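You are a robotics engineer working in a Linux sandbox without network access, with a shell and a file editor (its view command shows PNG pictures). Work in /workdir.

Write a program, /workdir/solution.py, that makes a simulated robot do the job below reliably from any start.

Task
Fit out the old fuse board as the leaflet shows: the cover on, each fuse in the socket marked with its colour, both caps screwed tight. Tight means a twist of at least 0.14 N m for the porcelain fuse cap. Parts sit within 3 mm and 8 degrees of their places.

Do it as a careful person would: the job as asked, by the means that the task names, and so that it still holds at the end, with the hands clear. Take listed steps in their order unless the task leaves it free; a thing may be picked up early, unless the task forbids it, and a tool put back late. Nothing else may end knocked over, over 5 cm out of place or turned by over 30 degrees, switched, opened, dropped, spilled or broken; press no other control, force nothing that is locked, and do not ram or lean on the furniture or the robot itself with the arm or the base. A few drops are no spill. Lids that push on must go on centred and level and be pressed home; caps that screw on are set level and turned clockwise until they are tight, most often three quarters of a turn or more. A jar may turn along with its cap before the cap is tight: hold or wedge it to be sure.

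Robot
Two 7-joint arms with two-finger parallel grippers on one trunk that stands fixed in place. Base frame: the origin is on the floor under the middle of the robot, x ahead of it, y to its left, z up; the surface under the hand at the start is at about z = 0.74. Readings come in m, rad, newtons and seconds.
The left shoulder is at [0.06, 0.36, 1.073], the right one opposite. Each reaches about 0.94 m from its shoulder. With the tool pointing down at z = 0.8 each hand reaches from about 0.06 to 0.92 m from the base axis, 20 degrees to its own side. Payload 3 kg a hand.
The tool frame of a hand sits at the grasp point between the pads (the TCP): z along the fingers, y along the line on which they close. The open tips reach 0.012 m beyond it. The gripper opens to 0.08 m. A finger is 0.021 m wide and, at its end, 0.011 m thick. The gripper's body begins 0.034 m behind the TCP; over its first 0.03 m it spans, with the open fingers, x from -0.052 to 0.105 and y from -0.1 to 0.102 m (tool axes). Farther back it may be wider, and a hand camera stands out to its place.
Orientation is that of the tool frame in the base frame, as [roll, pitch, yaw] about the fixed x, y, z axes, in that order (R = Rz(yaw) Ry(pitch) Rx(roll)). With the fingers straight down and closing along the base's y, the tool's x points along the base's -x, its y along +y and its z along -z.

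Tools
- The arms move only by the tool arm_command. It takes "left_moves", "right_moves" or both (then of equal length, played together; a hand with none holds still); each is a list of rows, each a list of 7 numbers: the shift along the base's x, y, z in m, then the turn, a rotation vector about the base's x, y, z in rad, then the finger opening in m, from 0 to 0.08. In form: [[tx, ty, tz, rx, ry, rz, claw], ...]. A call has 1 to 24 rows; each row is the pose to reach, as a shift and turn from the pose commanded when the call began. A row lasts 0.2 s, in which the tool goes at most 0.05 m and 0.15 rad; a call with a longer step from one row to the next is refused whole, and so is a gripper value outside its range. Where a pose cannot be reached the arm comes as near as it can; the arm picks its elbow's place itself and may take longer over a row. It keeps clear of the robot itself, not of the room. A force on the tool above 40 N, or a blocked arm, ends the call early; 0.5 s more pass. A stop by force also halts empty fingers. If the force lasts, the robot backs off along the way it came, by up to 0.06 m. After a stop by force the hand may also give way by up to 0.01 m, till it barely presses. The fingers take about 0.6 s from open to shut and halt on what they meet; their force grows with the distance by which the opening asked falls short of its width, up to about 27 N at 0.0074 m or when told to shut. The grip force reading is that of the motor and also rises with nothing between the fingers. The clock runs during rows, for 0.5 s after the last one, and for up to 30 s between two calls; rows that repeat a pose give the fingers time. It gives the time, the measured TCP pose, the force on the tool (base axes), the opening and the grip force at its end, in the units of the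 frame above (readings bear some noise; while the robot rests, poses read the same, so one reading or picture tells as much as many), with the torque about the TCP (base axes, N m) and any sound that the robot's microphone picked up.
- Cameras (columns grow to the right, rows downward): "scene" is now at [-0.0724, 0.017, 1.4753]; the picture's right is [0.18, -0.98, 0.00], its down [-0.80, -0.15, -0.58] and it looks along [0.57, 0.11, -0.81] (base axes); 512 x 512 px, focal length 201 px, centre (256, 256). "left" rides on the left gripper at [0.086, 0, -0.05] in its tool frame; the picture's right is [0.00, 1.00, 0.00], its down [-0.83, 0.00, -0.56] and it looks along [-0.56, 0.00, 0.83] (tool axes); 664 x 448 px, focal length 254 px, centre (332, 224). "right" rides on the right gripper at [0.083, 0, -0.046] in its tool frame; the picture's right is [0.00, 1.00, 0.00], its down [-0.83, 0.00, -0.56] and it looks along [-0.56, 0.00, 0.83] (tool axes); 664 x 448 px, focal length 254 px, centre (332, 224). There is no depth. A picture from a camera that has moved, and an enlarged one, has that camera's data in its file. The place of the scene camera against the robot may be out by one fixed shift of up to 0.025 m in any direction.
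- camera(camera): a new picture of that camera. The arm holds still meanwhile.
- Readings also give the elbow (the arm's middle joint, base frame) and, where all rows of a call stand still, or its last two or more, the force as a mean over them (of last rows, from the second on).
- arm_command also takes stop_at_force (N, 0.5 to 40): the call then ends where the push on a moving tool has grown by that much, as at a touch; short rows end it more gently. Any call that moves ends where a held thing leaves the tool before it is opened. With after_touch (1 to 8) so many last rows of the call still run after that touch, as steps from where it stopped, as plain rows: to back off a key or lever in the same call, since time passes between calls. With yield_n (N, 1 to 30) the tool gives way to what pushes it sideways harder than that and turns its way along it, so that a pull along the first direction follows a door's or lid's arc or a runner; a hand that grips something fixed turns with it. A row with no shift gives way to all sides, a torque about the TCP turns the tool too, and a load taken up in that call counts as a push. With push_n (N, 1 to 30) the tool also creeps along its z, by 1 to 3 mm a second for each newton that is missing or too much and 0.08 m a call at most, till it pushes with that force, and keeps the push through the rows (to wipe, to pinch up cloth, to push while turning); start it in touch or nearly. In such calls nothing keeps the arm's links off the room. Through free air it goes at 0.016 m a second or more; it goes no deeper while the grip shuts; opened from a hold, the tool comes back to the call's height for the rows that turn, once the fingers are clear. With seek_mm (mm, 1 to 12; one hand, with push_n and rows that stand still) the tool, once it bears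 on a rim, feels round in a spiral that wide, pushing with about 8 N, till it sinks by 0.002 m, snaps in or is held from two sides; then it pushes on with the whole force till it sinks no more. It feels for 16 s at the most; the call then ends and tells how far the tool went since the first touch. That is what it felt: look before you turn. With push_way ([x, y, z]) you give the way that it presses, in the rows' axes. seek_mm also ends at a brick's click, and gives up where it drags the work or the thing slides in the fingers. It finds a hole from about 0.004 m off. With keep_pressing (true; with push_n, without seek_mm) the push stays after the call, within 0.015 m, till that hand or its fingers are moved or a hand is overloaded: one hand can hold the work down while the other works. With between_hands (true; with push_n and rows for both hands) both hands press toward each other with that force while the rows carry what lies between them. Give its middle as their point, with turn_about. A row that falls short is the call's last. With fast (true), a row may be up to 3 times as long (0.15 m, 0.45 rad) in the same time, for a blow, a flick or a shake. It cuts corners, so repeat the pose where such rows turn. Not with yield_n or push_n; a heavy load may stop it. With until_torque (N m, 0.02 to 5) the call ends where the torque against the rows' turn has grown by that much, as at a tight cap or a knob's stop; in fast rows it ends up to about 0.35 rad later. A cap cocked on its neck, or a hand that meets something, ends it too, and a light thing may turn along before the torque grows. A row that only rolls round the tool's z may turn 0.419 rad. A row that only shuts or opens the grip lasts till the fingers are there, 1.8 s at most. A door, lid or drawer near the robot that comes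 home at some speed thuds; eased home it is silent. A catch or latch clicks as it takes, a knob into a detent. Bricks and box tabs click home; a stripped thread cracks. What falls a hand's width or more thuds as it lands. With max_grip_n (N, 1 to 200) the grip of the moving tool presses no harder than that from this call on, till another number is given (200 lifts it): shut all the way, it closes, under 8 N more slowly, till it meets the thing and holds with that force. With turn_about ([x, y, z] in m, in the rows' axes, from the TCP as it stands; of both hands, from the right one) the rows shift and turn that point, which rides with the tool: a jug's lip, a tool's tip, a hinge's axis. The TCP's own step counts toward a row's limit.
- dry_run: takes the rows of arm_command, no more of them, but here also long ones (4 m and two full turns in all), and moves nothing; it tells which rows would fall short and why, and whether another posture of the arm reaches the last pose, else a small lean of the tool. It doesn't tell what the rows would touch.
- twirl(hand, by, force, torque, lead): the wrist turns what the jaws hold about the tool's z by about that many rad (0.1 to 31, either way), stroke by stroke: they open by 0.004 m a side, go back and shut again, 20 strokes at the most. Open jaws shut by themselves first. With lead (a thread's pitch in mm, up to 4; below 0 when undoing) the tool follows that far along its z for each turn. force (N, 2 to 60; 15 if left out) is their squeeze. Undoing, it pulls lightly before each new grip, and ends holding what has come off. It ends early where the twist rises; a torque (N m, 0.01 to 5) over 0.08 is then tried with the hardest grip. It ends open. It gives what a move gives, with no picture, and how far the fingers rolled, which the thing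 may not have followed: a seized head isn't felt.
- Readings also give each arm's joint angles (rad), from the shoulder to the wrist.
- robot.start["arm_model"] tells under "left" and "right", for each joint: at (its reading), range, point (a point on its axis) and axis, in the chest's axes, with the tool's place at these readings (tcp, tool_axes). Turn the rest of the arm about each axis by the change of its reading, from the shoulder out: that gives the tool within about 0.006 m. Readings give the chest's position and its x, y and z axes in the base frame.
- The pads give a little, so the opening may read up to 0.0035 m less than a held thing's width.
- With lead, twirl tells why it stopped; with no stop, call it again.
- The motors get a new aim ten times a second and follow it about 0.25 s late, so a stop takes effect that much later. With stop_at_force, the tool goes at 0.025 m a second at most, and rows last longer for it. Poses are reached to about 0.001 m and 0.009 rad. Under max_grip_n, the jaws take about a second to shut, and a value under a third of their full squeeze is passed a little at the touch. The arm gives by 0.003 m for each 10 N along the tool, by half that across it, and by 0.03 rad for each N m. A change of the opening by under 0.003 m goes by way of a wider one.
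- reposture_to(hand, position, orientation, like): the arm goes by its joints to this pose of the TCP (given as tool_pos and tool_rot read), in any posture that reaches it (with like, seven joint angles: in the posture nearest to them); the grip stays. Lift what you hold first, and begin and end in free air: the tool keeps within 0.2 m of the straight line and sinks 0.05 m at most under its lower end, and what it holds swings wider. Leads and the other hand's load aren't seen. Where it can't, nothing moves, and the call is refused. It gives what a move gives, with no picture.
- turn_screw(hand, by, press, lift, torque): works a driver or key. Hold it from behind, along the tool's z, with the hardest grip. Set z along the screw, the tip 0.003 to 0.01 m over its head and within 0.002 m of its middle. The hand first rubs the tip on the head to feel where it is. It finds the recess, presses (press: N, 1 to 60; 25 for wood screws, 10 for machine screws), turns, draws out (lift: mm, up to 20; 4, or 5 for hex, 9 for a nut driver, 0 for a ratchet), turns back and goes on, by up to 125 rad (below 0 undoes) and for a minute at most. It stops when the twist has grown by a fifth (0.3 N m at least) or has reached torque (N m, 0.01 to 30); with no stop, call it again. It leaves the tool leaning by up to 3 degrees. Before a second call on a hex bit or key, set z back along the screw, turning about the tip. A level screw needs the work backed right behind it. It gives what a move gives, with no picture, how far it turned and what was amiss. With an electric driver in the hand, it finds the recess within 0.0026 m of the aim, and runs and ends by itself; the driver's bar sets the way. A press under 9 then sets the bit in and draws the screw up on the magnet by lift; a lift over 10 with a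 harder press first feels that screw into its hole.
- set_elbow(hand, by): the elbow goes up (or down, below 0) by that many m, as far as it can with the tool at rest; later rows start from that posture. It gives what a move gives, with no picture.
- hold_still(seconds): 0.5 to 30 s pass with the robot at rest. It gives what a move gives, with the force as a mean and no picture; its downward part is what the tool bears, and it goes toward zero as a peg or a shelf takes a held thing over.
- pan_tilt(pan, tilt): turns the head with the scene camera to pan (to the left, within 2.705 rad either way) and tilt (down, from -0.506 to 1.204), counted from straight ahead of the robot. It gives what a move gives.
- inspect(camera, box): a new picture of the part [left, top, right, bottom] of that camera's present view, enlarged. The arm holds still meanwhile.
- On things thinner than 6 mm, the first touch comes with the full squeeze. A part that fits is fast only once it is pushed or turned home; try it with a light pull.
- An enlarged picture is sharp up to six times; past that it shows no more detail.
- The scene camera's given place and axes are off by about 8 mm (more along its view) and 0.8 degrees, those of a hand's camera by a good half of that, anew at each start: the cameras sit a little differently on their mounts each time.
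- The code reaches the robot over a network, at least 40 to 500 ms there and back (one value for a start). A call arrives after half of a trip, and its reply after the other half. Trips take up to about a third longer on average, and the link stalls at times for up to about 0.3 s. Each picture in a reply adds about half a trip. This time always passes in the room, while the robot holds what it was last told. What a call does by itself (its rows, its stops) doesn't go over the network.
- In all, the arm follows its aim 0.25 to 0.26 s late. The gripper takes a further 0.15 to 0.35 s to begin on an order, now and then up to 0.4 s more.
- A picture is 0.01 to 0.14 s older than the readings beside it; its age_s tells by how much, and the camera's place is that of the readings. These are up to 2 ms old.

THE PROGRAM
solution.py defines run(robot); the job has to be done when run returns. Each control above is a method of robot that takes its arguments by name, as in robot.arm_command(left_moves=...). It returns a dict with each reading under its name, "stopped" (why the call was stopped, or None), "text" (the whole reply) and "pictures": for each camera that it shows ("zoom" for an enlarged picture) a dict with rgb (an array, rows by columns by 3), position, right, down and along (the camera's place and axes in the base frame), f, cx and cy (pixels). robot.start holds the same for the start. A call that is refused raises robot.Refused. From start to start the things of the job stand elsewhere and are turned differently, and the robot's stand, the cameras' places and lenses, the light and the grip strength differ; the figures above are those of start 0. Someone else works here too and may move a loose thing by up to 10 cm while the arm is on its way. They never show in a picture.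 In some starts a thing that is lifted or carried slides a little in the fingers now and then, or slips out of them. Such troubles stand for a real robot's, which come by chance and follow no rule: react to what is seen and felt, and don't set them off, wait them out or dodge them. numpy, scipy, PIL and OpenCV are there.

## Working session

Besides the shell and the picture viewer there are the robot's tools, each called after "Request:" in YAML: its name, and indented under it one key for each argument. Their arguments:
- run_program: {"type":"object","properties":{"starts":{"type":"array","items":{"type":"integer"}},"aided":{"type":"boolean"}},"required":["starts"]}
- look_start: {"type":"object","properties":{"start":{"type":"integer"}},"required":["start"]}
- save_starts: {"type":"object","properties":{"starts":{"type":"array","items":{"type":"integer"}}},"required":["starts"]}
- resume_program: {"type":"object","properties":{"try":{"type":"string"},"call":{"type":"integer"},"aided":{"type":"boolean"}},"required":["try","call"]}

Start 0 reads:
t: 0.0
left_tool_pos: [0.517, 0.2693, 0.9961]
left_tool_rot: [3.142, 0.0, 3.141]
left_ft_force: [-1.3, -0.2, -0.9]
left_ft_torque: [0.01, -0.01, -0.04]
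left_opening: 0.08
left_gripper_force: 0.0
left_joint angles: [0.108, -0.143, 0.087, 2.443, 0.017, 0.841, 0.183]
left_elbow: [0.0896, 0.3492, 1.3972]
right_tool_pos: [0.5508, -0.1756, 1.0476]
right_tool_rot: [-3.141, 0.0, -3.142]
right_ft_force: [0.3, 0.2, -0.4]
right_ft_torque: [-0.02, -0.06, -0.02]
right_opening: 0.0801
right_gripper_force: 0.1
right_joint angles: [0.274, -0.044, 0.084, 2.183, 0.003, 1.0, 0.356]
right_elbow: [0.124, -0.3367, 1.3912]
chest position: [0.0, -0.0, 1.0732]
chest axes: [[1.0, 0.0, 0.0], [0.0, 1.0, 0.0], [0.0, 0.0, 1.0]]
head pan, tilt: [0.185, 0.953]
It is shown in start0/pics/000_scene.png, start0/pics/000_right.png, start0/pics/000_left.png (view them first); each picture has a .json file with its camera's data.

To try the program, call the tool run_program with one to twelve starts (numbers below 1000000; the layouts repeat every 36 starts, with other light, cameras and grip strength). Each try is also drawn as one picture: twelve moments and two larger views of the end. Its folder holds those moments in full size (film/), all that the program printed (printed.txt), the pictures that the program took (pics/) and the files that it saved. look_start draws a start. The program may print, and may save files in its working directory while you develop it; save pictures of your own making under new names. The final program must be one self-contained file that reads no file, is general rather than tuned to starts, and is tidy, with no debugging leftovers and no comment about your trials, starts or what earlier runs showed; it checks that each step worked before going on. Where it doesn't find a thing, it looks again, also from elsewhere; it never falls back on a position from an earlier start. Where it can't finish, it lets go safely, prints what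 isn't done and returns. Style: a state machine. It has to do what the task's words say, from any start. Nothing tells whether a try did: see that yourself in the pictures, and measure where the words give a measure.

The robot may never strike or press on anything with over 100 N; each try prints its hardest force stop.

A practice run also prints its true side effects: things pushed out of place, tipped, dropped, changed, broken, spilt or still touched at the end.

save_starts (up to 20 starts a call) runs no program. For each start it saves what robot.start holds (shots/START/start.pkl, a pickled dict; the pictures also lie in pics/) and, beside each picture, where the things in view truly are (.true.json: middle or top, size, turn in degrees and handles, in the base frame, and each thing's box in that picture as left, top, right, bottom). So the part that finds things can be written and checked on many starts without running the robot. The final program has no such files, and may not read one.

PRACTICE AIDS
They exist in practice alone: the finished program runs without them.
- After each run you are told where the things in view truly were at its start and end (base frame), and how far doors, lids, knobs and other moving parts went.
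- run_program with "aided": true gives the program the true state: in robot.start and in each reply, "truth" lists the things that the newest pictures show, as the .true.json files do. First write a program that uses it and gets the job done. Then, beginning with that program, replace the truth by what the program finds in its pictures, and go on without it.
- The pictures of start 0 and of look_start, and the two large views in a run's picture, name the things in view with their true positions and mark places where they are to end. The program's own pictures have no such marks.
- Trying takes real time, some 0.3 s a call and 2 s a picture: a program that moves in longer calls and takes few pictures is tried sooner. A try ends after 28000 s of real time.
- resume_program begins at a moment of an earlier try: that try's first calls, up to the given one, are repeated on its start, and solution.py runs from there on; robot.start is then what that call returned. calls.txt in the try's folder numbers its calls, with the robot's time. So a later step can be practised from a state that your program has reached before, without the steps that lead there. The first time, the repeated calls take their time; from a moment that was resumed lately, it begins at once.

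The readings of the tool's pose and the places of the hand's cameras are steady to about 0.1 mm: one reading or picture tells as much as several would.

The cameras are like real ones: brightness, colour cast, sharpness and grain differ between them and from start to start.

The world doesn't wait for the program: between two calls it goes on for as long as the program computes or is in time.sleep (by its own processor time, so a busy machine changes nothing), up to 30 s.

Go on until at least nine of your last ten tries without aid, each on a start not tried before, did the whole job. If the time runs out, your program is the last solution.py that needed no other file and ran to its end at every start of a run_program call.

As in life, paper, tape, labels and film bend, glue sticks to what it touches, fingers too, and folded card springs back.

```bash
cd /workdir && ls -laR . | head -50 && cat start0/pics/*.json && nproc && free -g && python3 --version
```

```text
.:
total 16
drwxr-xr-x  4 agent agent 4096 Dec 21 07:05 .
drwxr-xr-x 22 root  root  4096 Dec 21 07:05 ..
drwxr-xr-x  2 agent agent 4096 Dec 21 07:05 pics
drwxr-xr-x  3 agent agent 4096 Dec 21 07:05 start0

./pics:
total 8
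drwxr-xr-x 2 agent agent 4096 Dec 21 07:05 .
drwxr-xr-x 4 agent agent 4096 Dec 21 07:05 ..

./start0:
total 12
drwxr-xr-x 3 agent agent 4096 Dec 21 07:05 .
drwxr-xr-x 4 agent agent 4096 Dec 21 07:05 ..
drwxr-xr-x 2 agent agent 4096 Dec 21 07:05 pics

./start0/pics:
total 1052
drwxr-xr-x 2 agent agent   4096 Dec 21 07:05 .
drwxr-xr-x 3 agent agent   4096 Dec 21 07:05 ..
-rw-r--r-- 1 agent agent    195 Jan  1  1970 000_left.json
-rw-r--r-- 1 agent agent 352314 Jan  1  1970 000_left.png
-rw-r--r-- 1 agent agent    191 Jan  1  1970 000_right.json
-rw-r--r-- 1 agent agent 352844 Jan  1  1970 000_right.png
-rw-r--r-- 1 agent agent    198 Jan  1  1970 000_scene.json
-rw-r--r-- 1 agent agent 343613 Jan  1  1970 000_scene.png
{"position": [0.4301, 0.2692, 1.047], "right": [-0.0014, 1.0, -0.0002], "down": [0.8263, 0.0013, 0.5632], "along": [0.5632, 0.0005, -0.8263], "f": 253.9, "cx": 332.0, "cy": 224.0, "age_s": 0.033}{"position": [0.4679, -0.1755, 1.0927], "right": [-0.0014, 1.0, 0.0], "down": [0.8265, 0.0013, 0.563], "along": [0.563, 0.0008, -0.8265], "f": 253.9, "cx": 332.0, "cy": 224.0, "age_s": 0.037}{"position": [-0.0724, 0.017, 1.4753], "right": [0.1833, -0.9831, 0.0], "down": [-0.8011, -0.1494, -0.5797], "along": [0.5698, 0.1063, -0.8149], "f": 200.8, "cx": 256.0, "cy": 256.0, "age_s": 0.041}2
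               total        used        free      shared  buff/cache   available
Mem:               3           0           3           0           0           3
Swap:              0           0           0
Python 3.13.15
```

View /workdir/start0/pics/000_scene.png

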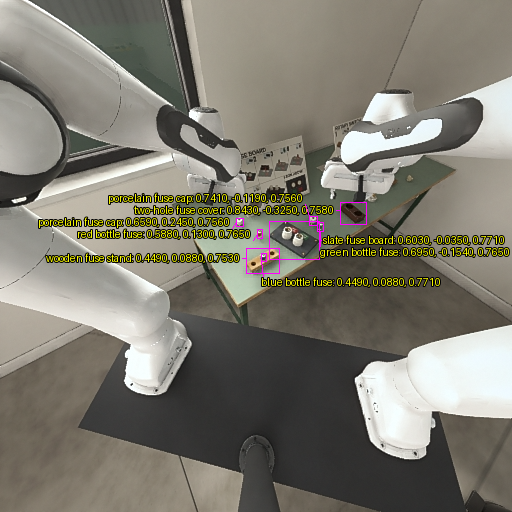

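View /workdir/start0/pics/000_right.png

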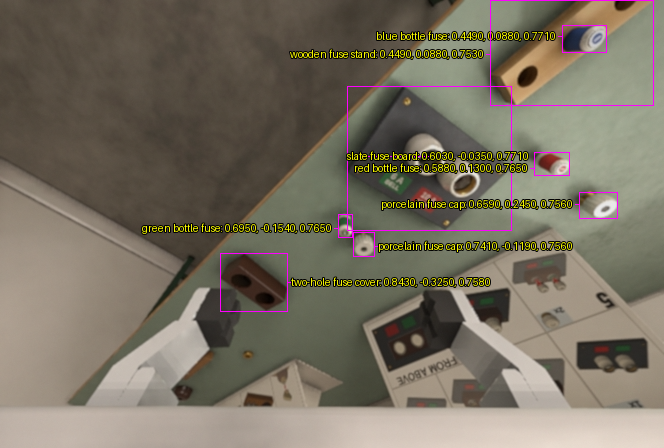

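View /workdir/start0/pics/000_left.png

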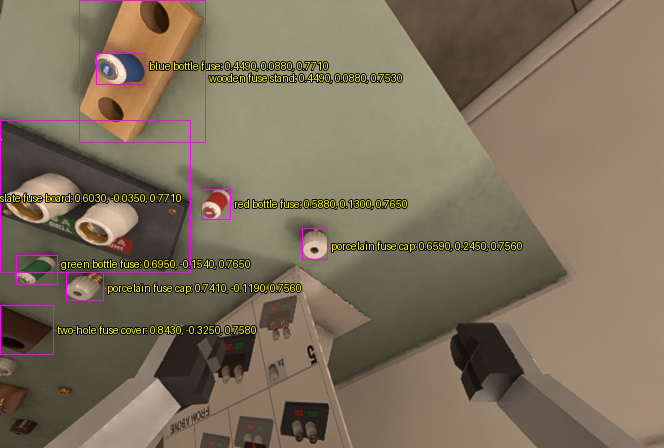

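Request:
save_starts:
  starts: [0,1,2,3,4,5,6,7,8,9,10,11,12,13,14,15,16,17,18,19]

```text
shots/0: start.pkl, pics/000_scene.true.json, pics/000_right.true.json, pics/000_left.true.json
shots/1: start.pkl, pics/000_scene.true.json, pics/000_right.true.json, pics/000_left.true.json
shots/2: start.pkl, pics/000_scene.true.json, pics/000_right.true.json, pics/000_left.true.json
shots/3: start.pkl, pics/000_scene.true.json, pics/000_right.true.json, pics/000_left.true.json
shots/4: start.pkl, pics/000_scene.true.json, pics/000_right.true.json, pics/000_left.true.json
shots/5: start.pkl, pics/000_scene.true.json, pics/000_right.true.json, pics/000_left.true.json
shots/6: start.pkl, pics/000_scene.true.json, pics/000_right.true.json, pics/000_left.true.json
shots/7: start.pkl, pics/000_scene.true.json, pics/000_right.true.json, pics/000_left.true.json
shots/8: start.pkl, pics/000_scene.true.json, pics/000_right.true.json, pics/000_left.true.json
shots/9: start.pkl, pics/000_scene.true.json, pics/000_right.true.json, pics/000_left.true.json
shots/10: start.pkl, pics/000_scene.true.json, pics/000_right.true.json, pics/000_left.true.json
shots/11: start.pkl, pics/000_scene.true.json, pics/000_right.true.json, pics/000_left.true.json
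shots/12: start.pkl, pics/000_scene.true.json, pics/000_right.true.json, pics/000_left.true.json
shots/13: start.pkl, pics/000_scene.true.json, pics/000_right.true.json, pics/000_left.true.json
shots/14: start.pkl, pics/000_scene.true.json, pics/000_right.true.json, pics/000_left.true.json
shots/15: start.pkl, pics/000_scene.true.json, pics/000_right.true.json, pics/000_left.true.json
shots/16: start.pkl, pics/000_scene.true.json, pics/000_right.true.json, pics/000_left.true.json
shots/17: start.pkl, pics/000_scene.true.json, pics/000_right.true.json, pics/000_left.true.json
shots/18: start.pkl, pics/000_scene.true.json, pics/000_right.true.json, pics/000_left.true.json
shots/19: start.pkl, pics/000_scene.true.json, pics/000_right.true.json, pics/000_left.true.json
```

Request:
look_start:
  start: 1

```text
t: 0.0
left_tool_pos: [0.524, 0.23, 1.0525]
left_tool_rot: [-3.142, 0.0, 3.141]
left_ft_force: [0.6, 0.1, -0.2]
left_ft_torque: [0.01, 0.01, 0.0]
left_opening: 0.08
left_gripper_force: 0.0
left_joint angles: [0.164, -0.176, 0.106, 2.32, 0.023, 0.998, 0.257]
left_elbow: [0.0856, 0.3466, 1.3956]
right_tool_pos: [0.5146, -0.1901, 1.0405]
right_tool_rot: [3.141, 0.0, -3.141]
right_ft_force: [-0.6, -0.6, -0.7]
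right_ft_torque: [-0.03, 0.0, 0.03]
right_opening: 0.0802
right_gripper_force: 0.0
right_joint angles: [0.262, -0.15, 0.093, 2.325, 0.017, 0.967, 0.346]
right_elbow: [0.0919, -0.3467, 1.3965]
chest position: [0.0003, 0.0, 1.0732]
chest axes: [[1.0, 0.0, 0.0], [0.0, 1.0, 0.0], [0.0, 0.0, 1.0]]
head pan, tilt: [0.175, 0.848]
pictures: runs/002_start1/pics/000_scene.png, runs/002_start1/pics/000_right.png, runs/002_start1/pics/000_left.png
```

Request:
save_starts:
  starts: [20,21,22,23,24,25,26,27,28,29,30,31,32,33,34,35]

```text
shots/20: start.pkl, pics/000_scene.true.json, pics/000_right.true.json, pics/000_left.true.json
shots/21: start.pkl, pics/000_scene.true.json, pics/000_right.true.json, pics/000_left.true.json
shots/22: start.pkl, pics/000_scene.true.json, pics/000_right.true.json, pics/000_left.true.json
shots/23: start.pkl, pics/000_scene.true.json, pics/000_right.true.json, pics/000_left.true.json
shots/24: start.pkl, pics/000_scene.true.json, pics/000_right.true.json, pics/000_left.true.json
shots/25: start.pkl, pics/000_scene.true.json, pics/000_right.true.json, pics/000_left.true.json
shots/26: start.pkl, pics/000_scene.true.json, pics/000_right.true.json, pics/000_left.true.json
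shots/27: start.pkl, pics/000_scene.true.json, pics/000_right.true.json, pics/000_left.true.json
shots/28: start.pkl, pics/000_scene.true.json, pics/000_right.true.json, pics/000_left.true.json
shots/29: start.pkl, pics/000_scene.true.json, pics/000_right.true.json, pics/000_left.true.json
shots/30: start.pkl, pics/000_scene.true.json, pics/000_right.true.json, pics/000_left.true.json
shots/31: start.pkl, pics/000_scene.true.json, pics/000_right.true.json, pics/000_left.true.json
shots/32: start.pkl, pics/000_scene.true.json, pics/000_right.true.json, pics/000_left.true.json
shots/33: start.pkl, pics/000_scene.true.json, pics/000_right.true.json, pics/000_left.true.json
shots/34: start.pkl, pics/000_scene.true.json, pics/000_right.true.json, pics/000_left.true.json
shots/35: start.pkl, pics/000_scene.true.json, pics/000_right.true.json, pics/000_left.true.json
```

```bash
cd /workdir && ls -R shots/0 && cat shots/0/pics/000_scene.true.json && echo && python3 -c "
import pickle
s=pickle.load(open('shots/0/start.pkl','rb'))
for k,v in s.items():
    if k=='pictures':
        for c,p in v.items(): print(c,{a:(b.shape if hasattr(b,'shape') else b) for a,b in p.items()})
    else: print(k,':',v)
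"; pip list 2>/dev/null
```

```text
shots/0:
pics
start.pkl

shots/0/pics:
000_left.json
000_left.png
000_left.true.json
000_right.json
000_right.png
000_right.true.json
000_scene.json
000_scene.png
000_scene.true.json
{"time_s": 0.0, "things": [{"name": "slate fuse board", "centre": [0.603, -0.035, 0.771], "size": [0.2, 0.13, 0.063], "yaw": 59.0, "tilt": 0, "foot_top_z": [0.74, 0.803], "box": [269, 221, 319, 259]}, {"name": "two-hole fuse cover", "centre": [0.843, -0.325, 0.758], "size": [0.122, 0.054, 0.036], "yaw": 37.0, "tilt": 0, "foot_top_z": [0.74, 0.776], "box": [340, 202, 366, 224]}, {"name": "red bottle fuse", "centre": [0.588, 0.13, 0.765], "size": [0.022, 0.022, 0.05], "yaw": 88.0, "tilt": 0, "foot_top_z": [0.74, 0.79], "box": [257, 229, 262, 238]}, {"name": "green bottle fuse", "centre": [0.695, -0.154, 0.765], "size": [0.022, 0.022, 0.05], "yaw": 7.0, "tilt": 0, "foot_top_z": [0.74, 0.79], "box": [317, 222, 323, 231]}, {"name": "porcelain fuse cap", "centre": [0.659, 0.245, 0.756], "size": [0.034, 0.034, 0.033], "yaw": -138.0, "tilt": 0, "foot_top_z": [0.74, 0.773], "box": [236, 218, 243, 226]}, {"name": "porcelain fuse cap", "centre": [0.741, -0.119, 0.756], "size": [0.034, 0.034, 0.033], "yaw": -88.0, "tilt": 0, "foot_top_z": [0.74, 0.773], "box": [309, 216, 317, 225]}, {"name": "blue bottle fuse", "centre": [0.449, 0.088, 0.771], "size": [0.022, 0.022, 0.05], "yaw": 135.0, "tilt": 0, "foot_top_z": [0.746, 0.796], "box": [261, 253, 266, 261]}, {"name": "wooden fuse stand", "centre": [0.449, 0.088, 0.753], "size": [0.144, 0.044, 0.026], "yaw": -45.0, "tilt": 0, "foot_top_z": [0.74, 0.766], "box": [246, 248, 279, 273]}]}
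stopped : None
text : t: 0.0
left_tool_pos: [0.517, 0.2693, 0.9961]
left_tool_rot: [3.142, 0.0, 3.141]
left_ft_force: [-1.3, -0.2, -0.9]
left_ft_torque: [0.01, -0.01, -0.04]
left_opening: 0.08
left_gripper_force: 0.0
left_joint angles: [0.108, -0.143, 0.087, 2.443, 0.017, 0.841, 0.183]
left_elbow: [0.0896, 0.3492, 1.3972]
right_tool_pos: [0.5508, -0.1756, 1.0476]
right_tool_rot: [-3.141, 0.0, -3.142]
right_ft_force: [0.3, 0.2, -0.4]
right_ft_torque: [-0.02, -0.06, -0.02]
right_opening: 0.0801
right_gripper_force: 0.1
right_joint angles: [0.274, -0.044, 0.084, 2.183, 0.003, 1.0, 0.356]
right_elbow: [0.124, -0.3367, 1.3912]
chest position: [0.0, -0.0, 1.0732]
chest axes: [[1.0, 0.0, 0.0], [0.0, 1.0, 0.0], [0.0, 0.0, 1.0]]
head pan, tilt: [0.185, 0.953]
t : 0.0
left_tool_pos : [0.517, 0.2693, 0.9961]
left_tool_rot : [3.142, 0.0, 3.141]
left_ft_force : [-1.3, -0.2, -0.9]
left_ft_torque : [0.01, -0.01, -0.04]
left_opening : 0.08
left_gripper_force : 0.0
left_joint angles : [0.108, -0.143, 0.087, 2.443, 0.017, 0.841, 0.183]
left_elbow : [0.0896, 0.3492, 1.3972]
right_tool_pos : [0.5508, -0.1756, 1.0476]
right_tool_rot : [-3.141, 0.0, -3.142]
right_ft_force : [0.3, 0.2, -0.4]
right_ft_torque : [-0.02, -0.06, -0.02]
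right_opening : 0.0801
right_gripper_force : 0.1
right_joint angles : [0.274, -0.044, 0.084, 2.183, 0.003, 1.0, 0.356]
right_elbow : [0.124, -0.3367, 1.3912]
chest position : [0.0, -0.0, 1.0732]
chest axes : [[1.0, 0.0, 0.0], [0.0, 1.0, 0.0], [0.0, 0.0, 1.0]]
head pan, tilt : [0.185, 0.953]
scene {'position': (3,), 'right': (3,), 'down': (3,), 'along': (3,), 'f': 200.8, 'cx': 256.0, 'cy': 256.0, 'age_s': 0.041, 'rgb': (512, 512, 3)}
right {'position': (3,), 'right': (3,), 'down': (3,), 'along': (3,), 'f': 253.9, 'cx': 332.0, 'cy': 224.0, 'age_s': 0.037, 'rgb': (448, 664, 3)}
left {'position': (3,), 'right': (3,), 'down': (3,), 'along': (3,), 'f': 253.9, 'cx': 332.0, 'cy': 224.0, 'age_s': 0.033, 'rgb': (448, 664, 3)}
arm_model : {'left': {'at': [0.10804, -0.14399, 0.08779, 2.44346, 0.01693, 0.8416, 0.18378], 'range': [[-2.86234, 2.86234], [-1.72788, 1.72788], [-2.86234, 2.86234], [0.10472, 3.03687], [-2.86234, 2.86234], [-0.57596, 3.12414], [-3.64774, 2.07694]], 'point': [[0.06, 0.36, 0.0], [0.06, 0.36, 0.0], [0.0149, 0.3649, 0.3127], [0.095, 0.3489, 0.3245], [0.4303, 0.2852, 0.1302], [0.4303, 0.2852, 0.1302], [0.5169, 0.2691, 0.0232]], 'axis': [[0.0, 0.0, -1.0], [0.1079, 0.9942, 0.0], [0.1426, -0.0155, -0.9897], [0.1938, 0.981, 0.0126], [-0.7332, 0.1363, 0.6663], [0.1827, 0.9832, 0.0], [0.0, 0.0, 1.0]], 'slides': [False, False, False, False, False, False, False], 'tcp': [0.5169, 0.2691, -0.0768], 'tool_axes': [[-1.0, 0.0001, 0.0], [0.0001, 1.0, 0.0], [0.0, 0.0, -1.0]]}, 'right': {'at': [0.27402, -0.04381, 0.08447, 2.18428, 0.00436, 1.00095, 0.35605], 'range': [[-2.86234, 2.86234], [-1.72788, 1.72788], [-2.86234, 2.86234], [0.10472, 3.03687], [-2.86234, 2.86234], [-0.57596, 3.12414], [-3.64774, 2.07694]], 'point': [[0.06, -0.36, 0.0], [0.06, -0.36, 0.0], [0.0467, -0.3637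, 0.3157], [0.1239, -0.3348, 0.3193], [0.4685, -0.2063, 0.1816], [0.4685, -0.2063, 0.1816], [0.551, -0.1756, 0.0746]], 'axis': [[0.0, 0.0, 1.0], [-0.2705, 0.9627, 0.0], [-0.0421, -0.0118, 0.999], [-0.3507, 0.9365, -0.0037], [0.7892, 0.2935, -0.5395], [-0.3486, 0.9373, -0.0001], [0.0001, 0.0, -1.0]], 'slides': [False, False, False, False, False, False, False], 'tcp': [0.551, -0.1756, -0.0254], 'tool_axes': [[-1.0, 0.0001, -0.0001], [0.0001, 1.0, 0.0], [0.0001, 0.0, -1.0]]}}
```

View /workdir/runs/002_start1/pics/000_scene.png

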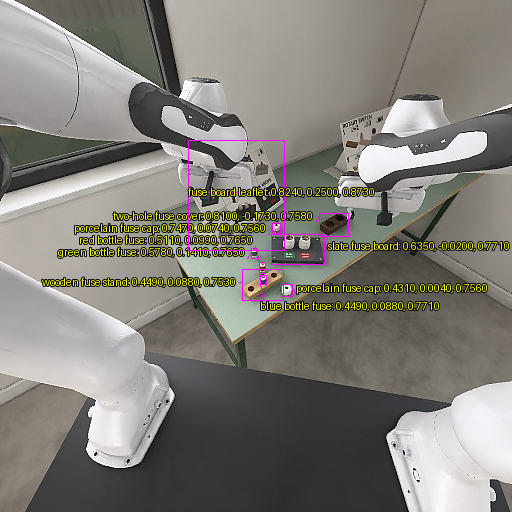

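View /workdir/runs/002_start1/pics/000_right.png

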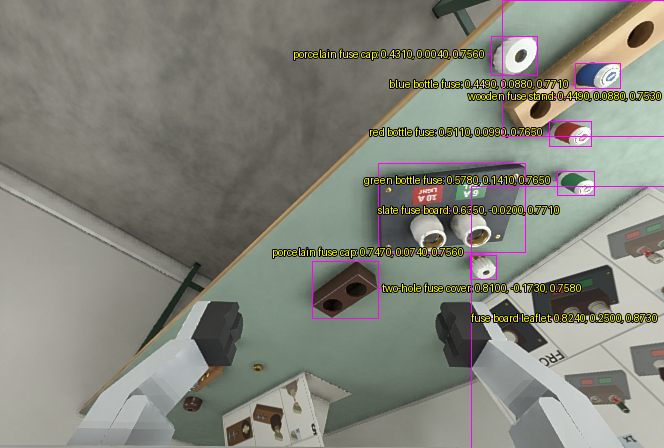

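```bash
cd /workdir && cat > tr.py <<'E'
import json,pickle,sys
def truth(s):
    out={}
    for c in ['scene','right','left']:
        for t in json.load(open(f'shots/{s}/pics/000_{c}.true.json'))['things']:
            out[(t['name'],tuple(t['centre']))]=t
    return list(out.values())
if __name__=='__main__':
  for s in range(36):
    st=pickle.load(open(f'shots/{s}/start.pkl','rb'))
    print('==',s,st['left_tool_pos'],st['right_tool_pos'],st['chest position'],st['head pan, tilt'],[ (c,p['f']) for c,p in st['pictures'].items()])
    print('   ',' | '.join(f"{t['name'].replace('porcelain fuse ','').replace(' bottle fuse','').replace('two-hole fuse ','').replace('slate fuse ','').replace('wooden fuse ','').replace('fuse board ','')} {t['centre'][0]:.3f},{t['centre'][1]:.3f},{t['centre'][2]:.3f} y{t['yaw']:.0f}"+(f" T{t['tilt']}" if t['tilt'] else '') for t in sorted(truth(s),key=lambda t:t['name'])))
E
python3 tr.py
```

```text
== 0 [0.517, 0.2693, 0.9961] [0.5508, -0.1756, 1.0476] [0.0, -0.0, 1.0732] [0.185, 0.953] [('scene', 200.8), ('right', 253.9), ('left', 253.9)]
    blue 0.449,0.088,0.771 y135 | green 0.695,-0.154,0.765 y7 | cap 0.659,0.245,0.756 y-138 | cap 0.741,-0.119,0.756 y-88 | red 0.588,0.130,0.765 y88 | board 0.603,-0.035,0.771 y59 | cover 0.843,-0.325,0.758 y37 | stand 0.449,0.088,0.753 y-45
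== 1 [0.524, 0.23, 1.0525] [0.5146, -0.1901, 1.0405] [0.0003, 0.0, 1.0732] [0.175, 0.848] [('scene', 246.2), ('right', 253.9), ('left', 253.9)]
    blue 0.449,0.088,0.771 y135 | leaflet 0.824,0.250,0.873 y-32 | green 0.578,0.141,0.765 y-47 | cap 0.431,0.004,0.756 y-47 | cap 0.747,0.074,0.756 y-39 | red 0.511,0.099,0.765 y-59 | board 0.635,-0.020,0.771 y-83 | cover 0.810,-0.173,0.758 y-44 | stand 0.449,0.088,0.753 y-45
== 2 [0.4847, -0.0212, 1.0087] [0.4148, -0.5282, 1.0429] [0.0, -0.0, 1.0731] [-0.754, 0.895] [('scene', 192.0), ('right', 253.9), ('left', 253.9)]
    blue 0.330,-0.205,0.771 y90 | leaflet 0.721,-0.413,0.873 y-96 | green 0.483,-0.447,0.765 y-163 | cap 0.447,-0.273,0.756 y-28 | cap 0.524,-0.599,0.756 y49 | red 0.410,-0.197,0.765 y-140 | board 0.345,-0.446,0.771 y-64 | cover 0.356,-0.682,0.758 y-167 | stand 0.330,-0.205,0.753 y-90
== 3 [0.5262, 0.1903, 1.0081] [0.528, -0.2959, 1.0218] [0.0, 0.0, 1.073] [-0.065, 0.703] [('scene', 200.8), ('right', 253.9), ('left', 253.9)]
    blue 0.480,0.145,0.771 y90 | leaflet 0.850,-0.077,0.873 y-85 | green 0.402,-0.145,0.765 y102 | cap 0.625,0.163,0.756 y-15 | cap 0.398,-0.235,0.756 y150 | porcelain switch insert 0.490,-0.630,0.764 y-65 | red 0.511,0.035,0.765 y173 | board 0.567,-0.161,0.771 y143 | cover 0.529,-0.355,0.758 y-40 | stand 0.480,0.145,0.753 y-90
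== 4 [0.51, 0.281, 1.0522] [0.4921, -0.6854, 0.9925] [0.0001, -0.0, 1.0731] [-0.157, 0.995] [('scene', 235.4), ('right', 253.9), ('left', 253.9)]
    blue 0.520,0.088,0.771 y135 | green 0.514,0.179,0.765 y147 | cap 0.595,0.189,0.756 y-83 | cap 0.876,-0.088,0.756 y-179 | red 0.675,0.182,0.765 y114 | board 0.682,-0.050,0.771 y16 | cover 0.813,-0.208,0.758 y130 | stand 0.520,0.088,0.753 y-45
== 5 [0.6019, 0.2402, 1.028] [0.5845, -0.2118, 1.0489] [0.0002, 0.0002, 1.073] [-0.187, 0.908] [('scene', 262.7), ('right', 253.9), ('left', 253.9)]
    blue 0.484,-0.018,0.771 y135 | green 0.421,0.104,0.765 y24 | cap 0.630,0.059,0.756 y-75 | cap 0.744,-0.020,0.756 y135 | red 0.623,0.133,0.765 y126 | board 0.653,-0.140,0.771 y-22 | cover 0.915,-0.282,0.758 y40 | stand 0.484,-0.018,0.753 y-45
== 6 [0.5295, 0.1594, 0.9939] [0.5358, -0.2511, 0.9908] [-0.0001, -0.0, 1.0731] [-0.141, 0.82] [('scene', 192.0), ('right', 253.9), ('left', 253.9)]
    blue 0.520,0.018,0.771 y135 | leaflet 0.920,0.143,0.873 y-48 | green 0.531,0.138,0.765 y123 | cap 0.492,-0.039,0.756 y158 | cap 0.822,0.010,0.756 y-180 | red 0.707,0.136,0.765 y-48 | board 0.711,-0.112,0.771 y-66 | cover 0.811,-0.316,0.758 y45 | stand 0.520,0.018,0.753 y-45
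== 7 [0.6782, 0.1354, 1.069] [0.4895, -0.3686, 1.0844] [-0.0001, 0.0, 1.0732] [-0.096, 0.782] [('scene', 207.9), ('right', 253.9), ('left', 253.9)]
    blue 0.484,-0.018,0.771 y135 | leaflet 0.850,0.097,0.873 y-46 | green 0.568,0.085,0.765 y-35 | cap 0.655,0.084,0.756 y-140 | cap 0.919,-0.255,0.756 y-22 | red 0.657,-0.283,0.765 y146 | board 0.724,-0.123,0.771 y-103 | cover 0.822,-0.364,0.758 y-81 | stand 0.484,-0.018,0.753 y-45
== 8 [0.5699, 0.1638, 1.0497] [0.5615, -0.2956, 1.0417] [0.0, 0.0, 1.0732] [-0.298, 1.018] [('scene', 253.1), ('right', 253.9), ('left', 253.9)]
    blue 0.380,0.045,0.771 y90 | leaflet 0.763,-0.222,0.873 y-88 | green 0.334,-0.070,0.765 y-95 | cap 0.522,0.129,0.756 y-4 | cap 0.509,-0.326,0.756 y155 | red 0.445,0.016,0.765 y36 | board 0.455,-0.171,0.771 y89 | cover 0.454,-0.458,0.758 y-81 | stand 0.380,0.045,0.753 y-90
== 9 [0.5796, 0.142, 1.0449] [0.6073, -0.2657, 1.0773] [0.0, -0.0001, 1.0731] [-0.19, 0.806] [('scene', 228.5), ('right', 253.9), ('left', 253.9)]
    blue 0.484,-0.018,0.771 y135 | leaflet 0.946,0.052,0.873 y-56 | green 0.647,-0.200,0.765 y-155 | cap 0.531,0.024,0.756 y-62 | cap 0.679,-0.267,0.756 y-67 | red 0.618,0.020,0.765 y-151 | board 0.725,-0.118,0.771 y-40 | cover 0.888,-0.264,0.758 y-89 | stand 0.484,-0.018,0.753 y-45
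== 10 [0.4824, -0.0516, 1.0646] [0.4325, -0.5453, 1.0842] [-0.0, 0.0, 1.0729] [-0.653, 0.881] [('scene', 223.1), ('right', 253.9), ('left', 253.9)]
    blue 0.330,-0.205,0.771 y90 | leaflet 0.725,-0.437,0.873 y-103 | green 0.336,-0.394,0.765 y75 | cap 0.420,-0.270,0.756 y71 | cap 0.439,-0.482,0.756 y85 | red 0.246,-0.344,0.765 y-145 | board 0.443,-0.633,0.771 y-94 | cover 0.298,-0.548,0.758 y-117 | stand 0.330,-0.205,0.753 y-90
== 11 [0.5451, 0.2047, 1.0903] [0.5545, -0.307, 1.0792] [-0.0002, -0.0, 1.073] [-0.298, 1.108] [('scene', 197.9), ('right', 253.9), ('left', 253.9)]
    blue 0.380,0.045,0.771 y90 | leaflet 0.726,-0.173,0.873 y-86 | green 0.497,0.001,0.765 y-5 | cap 0.509,0.128,0.756 y-34 | cap 0.573,-0.242,0.756 y-88 | red 0.540,0.001,0.765 y49 | board 0.452,-0.161,0.771 y-96 | cover 0.405,-0.424,0.758 y-75 | stand 0.380,0.045,0.753 y-90
== 12 [0.5503, 0.1406, 1.0566] [0.615, -0.3105, 1.0716] [0.0001, 0.0, 1.0729] [-0.208, 0.756] [('scene', 235.9), ('right', 253.9), ('left', 253.9)]
    blue 0.480,0.145,0.771 y90 | leaflet 0.826,-0.065,0.873 y-95 | green 0.456,0.029,0.765 y-143 | cap 0.664,-0.153,0.756 y-111 | cap 0.490,-0.222,0.756 y-129 | red 0.402,0.195,0.765 y9 | board 0.515,-0.079,0.771 y-176 | cover 0.504,-0.332,0.758 y100 | stand 0.480,0.145,0.753 y-90
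== 13 [0.6154, 0.314, 1.0356] [0.5772, -0.2205, 1.0758] [0.0001, 0.0, 1.073] [0.077, 0.723] [('scene', 228.9), ('right', 253.9), ('left', 253.9)]
    blue 0.520,0.018,0.771 y135 | green 0.804,-0.179,0.765 y-15 | cap 0.646,0.085,0.756 y42 | cap 0.724,-0.260,0.756 y79 | red 0.451,0.124,0.765 y38 | board 0.728,-0.083,0.771 y-129 | cover 0.834,-0.300,0.758 y-38 | stand 0.520,0.018,0.753 y-45
== 14 [0.4873, 0.1641, 1.0645] [0.527, -0.2747, 1.0241] [-0.0001, -0.0, 1.0729] [-0.246, 0.946] [('scene', 232.2), ('right', 253.9), ('left', 253.9)]
    blue 0.380,0.145,0.771 y90 | leaflet 0.747,-0.165,0.873 y-89 | green 0.449,0.230,0.765 y81 | cap 0.517,-0.006,0.756 y94 | cap 0.591,-0.077,0.756 y-136 | red 0.473,0.128,0.765 y111 | board 0.366,-0.109,0.771 y-82 | cover 0.374,-0.420,0.758 y-162 | stand 0.380,0.145,0.753 y-90
== 15 [0.5011, 0.28, 1.0577] [0.606, -0.1925, 1.0028] [0.0, 0.0, 1.0731] [0.091, 0.939] [('scene', 238.7), ('right', 253.9), ('left', 253.9)]
    blue 0.414,0.053,0.771 y135 | leaflet 0.769,0.220,0.873 y-55 | green 0.488,0.130,0.765 y94 | cap 0.533,0.161,0.756 y-122 | cap 0.681,-0.268,0.756 y161 | red 0.253,0.107,0.765 y72 | board 0.662,-0.050,0.771 y75 | cover 0.910,-0.115,0.758 y-131 | stand 0.414,0.053,0.753 y-45
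== 16 [0.4818, -0.0581, 1.0115] [0.3928, -0.5488, 1.0716] [0.0, -0.0001, 1.0731] [-0.578, 0.918] [('scene', 231.5), ('right', 253.9), ('left', 253.9)]
    blue 0.330,-0.205,0.771 y90 | leaflet 0.679,-0.527,0.873 y-93 | green 0.427,-0.333,0.765 y-117 | cap 0.408,-0.279,0.756 y-178 | cap 0.446,-0.659,0.756 y121 | red 0.349,-0.054,0.765 y-116 | board 0.435,-0.483,0.771 y-81 | cover 0.293,-0.613,0.758 y-102 | stand 0.330,-0.205,0.753 y-90
== 17 [0.5517, 0.1613, 1.0583] [0.6101, -0.2445, 1.0577] [0.0001, 0.0, 1.0729] [-0.176, 0.946] [('scene', 198.4), ('right', 253.9), ('left', 253.9)]
    blue 0.430,0.295,0.771 y90 | leaflet 0.788,-0.014,0.873 y-93 | green 0.466,0.102,0.765 y-76 | knurled brass ring 0.570,-0.530,0.744 y90 | cap 0.439,0.049,0.756 y120 | cap 0.363,-0.117,0.756 y146 | porcelain switch insert 0.440,-0.480,0.764 y-65 | red 0.535,0.178,0.765 y46 | board 0.541,-0.178,0.771 y36 | cover 0.579,0.035,0.758 y85 | stand 0.430,0.295,0.753 y-90
== 18 [0.4995, 0.2094, 1.0256] [0.5786, -0.2896, 1.03] [-0.0001, -0.0, 1.073] [-0.037, 0.874] [('scene', 240.9), ('right', 253.9), ('left', 253.9)]
    blue 0.484,0.053,0.771 y135 | leaflet 0.818,0.239,0.873 y-40 | green 0.823,-0.016,0.765 y178 | cap 0.550,0.113,0.756 y174 | cap 0.591,0.056,0.756 y-47 | red 0.518,-0.060,0.765 y-13 | board 0.689,-0.070,0.771 y-44 | cover 0.929,-0.180,0.758 y100 | stand 0.484,0.053,0.753 y-45
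== 19 [0.5756, 0.1659, 1.0962] [0.5635, -0.3227, 1.0262] [0.0001, -0.0001, 1.0732] [-0.255, 0.897] [('scene', 229.1), ('right', 253.9), ('left', 253.9)]
    blue 0.484,-0.018,0.771 y135 | leaflet 0.919,0.079,0.873 y-60 | green 0.648,-0.025,0.765 y-42 | cap 0.631,0.034,0.756 y35 | cap 0.808,-0.350,0.756 y-49 | red 0.595,-0.088,0.765 y102 | board 0.732,-0.153,0.771 y-165 | cover 0.891,-0.260,0.758 y71 | stand 0.484,-0.018,0.753 y-45
== 20 [0.6533, 0.2219, 1.0531] [0.6109, -0.2123, 1.0416] [-0.0, -0.0, 1.073] [-0.014, 0.859] [('scene', 210.8), ('right', 253.9), ('left', 253.9)]
    blue 0.414,0.124,0.771 y135 | leaflet 0.774,0.284,0.873 y-49 | green 0.519,0.319,0.765 y-67 | cap 0.509,0.070,0.756 y-131 | cap 0.726,0.115,0.756 y-95 | red 0.404,0.038,0.765 y153 | board 0.652,-0.024,0.771 y161 | cover 0.900,-0.115,0.758 y134 | stand 0.414,0.124,0.753 y-45
== 21 [0.4743, 0.2177, 1.0845] [0.544, -0.2589, 1.0945] [-0.0, -0.0001, 1.0729] [0.087, 0.826] [('scene', 238.5), ('right', 253.9), ('left', 253.9)]
    blue 0.449,0.088,0.771 y135 | green 0.614,0.148,0.765 y88 | cap 0.519,0.182,0.756 y120 | cap 0.819,0.020,0.756 y-110 | red 0.423,0.024,0.765 y-147 | board 0.665,-0.045,0.771 y44 | cover 0.819,-0.183,0.758 y148 | stand 0.449,0.088,0.753 y-45
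== 22 [0.5598, 0.2192, 1.0395] [0.5478, -0.2263, 1.0541] [0.0001, 0.0001, 1.0731] [-0.077, 0.831] [('scene', 198.2), ('right', 253.9), ('left', 253.9)]
    blue 0.414,0.053,0.771 y135 | leaflet 0.884,0.131,0.873 y-43 | green 0.439,-0.062,0.765 y58 | cap 0.577,0.112,0.756 y103 | cap 0.809,-0.062,0.756 y-48 | red 0.528,0.080,0.765 y174 | board 0.639,-0.053,0.771 y130 | cover 0.794,-0.231,0.758 y-13 | stand 0.414,0.053,0.753 y-45
== 23 [0.4933, 0.2663, 1.0532] [0.4867, -0.2202, 1.0468] [0.0, -0.0001, 1.0731] [-0.072, 0.887] [('scene', 238.8), ('right', 253.9), ('left', 253.9)]
    blue 0.380,0.145,0.771 y90 | leaflet 0.735,0.008,0.873 y-89 | green 0.567,0.109,0.765 y100 | cap 0.372,-0.133,0.756 y-163 | cap 0.453,-0.198,0.756 y0 | red 0.506,0.180,0.765 y-145 | board 0.464,-0.021,0.771 y-177 | cover 0.551,-0.233,0.758 y172 | stand 0.380,0.145,0.753 y-90
== 24 [0.5092, 0.2177, 1.0383] [0.6551, -0.2367, 1.0541] [-0.0001, -0.0, 1.0732] [-0.126, 0.96] [('scene', 256.2), ('right', 253.9), ('left', 253.9)]
    blue 0.449,0.088,0.771 y135 | leaflet 0.896,0.160,0.873 y-49 | green 0.570,0.137,0.765 y101 | cap 0.509,0.165,0.756 y102 | cap 0.782,-0.219,0.756 y108 | red 0.466,-0.006,0.765 y-169 | board 0.696,-0.016,0.771 y-159 | cover 0.593,-0.169,0.758 y-44 | stand 0.449,0.088,0.753 y-45
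== 25 [0.556, 0.217, 1.025] [0.549, -0.2483, 1.0107] [0.0, -0.0001, 1.0731] [-0.188, 0.942] [('scene', 248.5), ('right', 253.9), ('left', 253.9)]
    blue 0.530,0.095,0.771 y90 | leaflet 0.903,-0.117,0.873 y-77 | green 0.448,-0.233,0.765 y163 | cap 0.685,0.043,0.756 y-56 | cap 0.721,-0.273,0.756 y-91 | red 0.465,0.133,0.765 y-179 | board 0.554,-0.156,0.771 y-96 | cover 0.707,-0.133,0.758 y-92 | stand 0.530,0.095,0.753 y-90
== 26 [0.5852, 0.3539, 1.0736] [0.6223, -0.1726, 1.0578] [-0.0001, 0.0002, 1.073] [-0.028, 0.859] [('scene', 217.1), ('right', 253.9), ('left', 253.9)]
    blue 0.414,0.053,0.771 y135 | leaflet 0.847,0.158,0.873 y-28 | green 0.350,0.027,0.765 y-26 | cap 0.593,0.087,0.756 y-134 | cap 0.653,-0.215,0.756 y46 | red 0.453,0.157,0.765 y-97 | board 0.580,-0.064,0.771 y-41 | cover 0.710,-0.312,0.758 y-65 | stand 0.414,0.053,0.753 y-45
== 27 [0.5788, 0.2669, 1.0777] [0.5979, -0.347, 1.0069] [0.0002, -0.0001, 1.073] [-0.094, 0.723] [('scene', 249.8), ('right', 253.9), ('left', 253.9)]
    blue 0.414,0.053,0.771 y135 | leaflet 0.845,0.174,0.873 y-35 | green 0.609,0.142,0.765 y-124 | cap 0.469,0.139,0.756 y-106 | cap 0.697,0.075,0.756 y135 | red 0.550,-0.172,0.765 y-132 | board 0.640,-0.060,0.771 y-67 | cover 0.855,-0.150,0.758 y-109 | stand 0.414,0.053,0.753 y-45
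== 28 [0.6549, 0.1775, 1.0147] [0.5014, -0.2811, 1.0834] [0.0, -0.0001, 1.0732] [-0.021, 0.85] [('scene', 191.8), ('right', 253.9), ('left', 253.9)]
    blue 0.520,-0.053,0.771 y135 | leaflet 0.943,0.078,0.873 y-28 | green 0.583,-0.144,0.765 y-37 | cap 0.593,0.083,0.756 y85 | cap 0.778,-0.293,0.756 y-40 | red 0.399,0.040,0.765 y-3 | board 0.741,-0.115,0.771 y41 | cover 0.879,-0.307,0.758 y57 | stand 0.520,-0.053,0.753 y-45
== 29 [0.4083, 0.0442, 1.094] [0.501, -0.3858, 1.0793] [-0.0001, -0.0001, 1.0729] [0.017, 0.604] [('scene', 208.7), ('right', 253.9), ('left', 253.9)]
    blue 0.484,-0.018,0.771 y135 | green 0.788,-0.024,0.765 y17 | cap 0.590,-0.190,0.756 y172 | cap 0.630,-0.239,0.756 y3 | red 0.500,-0.126,0.765 y153 | board 0.683,-0.125,0.771 y-47 | cover 0.847,-0.261,0.758 y51 | stand 0.484,-0.018,0.753 y-45
== 30 [0.5923, 0.2381, 1.0725] [0.5698, -0.323, 1.0619] [0.0001, 0.0, 1.0731] [0.017, 0.976] [('scene', 256.7), ('right', 253.9), ('left', 253.9)]
    blue 0.414,0.053,0.771 y135 | leaflet 0.839,0.183,0.873 y-34 | green 0.520,-0.153,0.765 y-119 | cap 0.689,0.057,0.756 y-102 | cap 0.751,-0.268,0.756 y20 | red 0.487,-0.102,0.765 y-90 | board 0.609,-0.072,0.771 y-48 | cover 0.839,-0.207,0.758 y25 | stand 0.414,0.053,0.753 y-45
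== 31 [0.5547, 0.2761, 1.0281] [0.5765, -0.2965, 0.9918] [0.0001, -0.0002, 1.073] [0.044, 0.984] [('scene', 201.3), ('right', 253.9), ('left', 253.9)]
    blue 0.414,0.124,0.771 y135 | leaflet 0.817,0.263,0.873 y-49 | green 0.365,0.277,0.765 y-51 | cap 0.387,0.054,0.756 y-165 | cap 0.568,0.078,0.756 y-25 | red 0.593,0.175,0.765 y115 | board 0.779,-0.130,0.771 y-145 | cover 0.539,-0.033,0.758 y172 | stand 0.414,0.124,0.753 y-45
== 32 [0.5872, 0.2491, 1.0214] [0.4878, -0.2644, 1.0451] [0.0001, -0.0002, 1.073] [-0.227, 0.986] [('scene', 196.2), ('right', 253.9), ('left', 253.9)]
    blue 0.449,0.018,0.771 y135 | leaflet 0.772,0.179,0.873 y-43 | green 0.779,-0.053,0.765 y-21 | cap 0.519,0.066,0.756 y-103 | cap 0.842,-0.146,0.756 y143 | red 0.455,0.120,0.765 y131 | board 0.625,-0.099,0.771 y-81 | cover 0.778,-0.323,0.758 y-104 | stand 0.449,0.018,0.753 y-45
== 33 [0.5812, 0.296, 1.0191] [0.5527, -0.2623, 1.0898] [0.0, 0.0001, 1.0728] [0.005, 0.819] [('scene', 230.2), ('right', 253.9), ('left', 253.9)]
    blue 0.520,0.018,0.771 y135 | green 0.411,0.119,0.765 y-69 | cap 0.622,0.125,0.756 y29 | cap 0.791,0.018,0.756 y100 | red 0.659,0.066,0.765 y-10 | board 0.735,-0.128,0.771 y148 | cover 0.847,-0.302,0.758 y-158 | stand 0.520,0.018,0.753 y-45
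== 34 [0.5545, 0.1218, 1.0452] [0.5922, -0.3193, 0.9913] [0.0001, 0.0, 1.073] [-0.138, 0.873] [('scene', 232.8), ('right', 253.9), ('left', 253.9)]
    blue 0.449,0.018,0.771 y135 | leaflet 0.879,0.147,0.873 y-48 | green 0.556,0.003,0.765 y-68 | cap 0.593,-0.225,0.756 y24 | cap 0.910,-0.151,0.756 y16 | red 0.363,0.081,0.765 y7 | board 0.672,-0.093,0.771 y40 | cover 0.817,-0.286,0.758 y55 | stand 0.449,0.018,0.753 y-45
== 35 [0.5348, 0.1992, 1.0592] [0.5171, -0.247, 0.9892] [0.0001, 0.0001, 1.073] [0.042, 0.967] [('scene', 248.5), ('right', 253.9), ('left', 253.9)]
    blue 0.414,0.053,0.771 y135 | leaflet 0.829,0.145,0.873 y-52 | green 0.813,-0.071,0.765 y-40 | cap 0.389,0.167,0.756 y149 | cap 0.629,-0.251,0.756 y-34 | red 0.558,-0.164,0.765 y157 | board 0.640,-0.064,0.771 y140 | cover 0.742,-0.213,0.758 y-152 | stand 0.414,0.053,0.753 y-45
```

```bash
cd /workdir && python3 -c "
import pickle, numpy as np
from PIL import Image
def mont(ss,name):
    rows=[]
    for s in ss:
        st=pickle.load(open(f'shots/{s}/start.pkl','rb'))
        p=st['pictures']
        sc=p['scene']['rgb'][32:480]
        rows.append(np.hstack([p['right']['rgb'],p['left']['rgb'],sc]))
    Image.fromarray(np.vstack(rows)).save(name)
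mont([2,3,7],'pics/m1.png');mont([10,17,20],'pics/m2.png')
"
```

```text
(no output)
```

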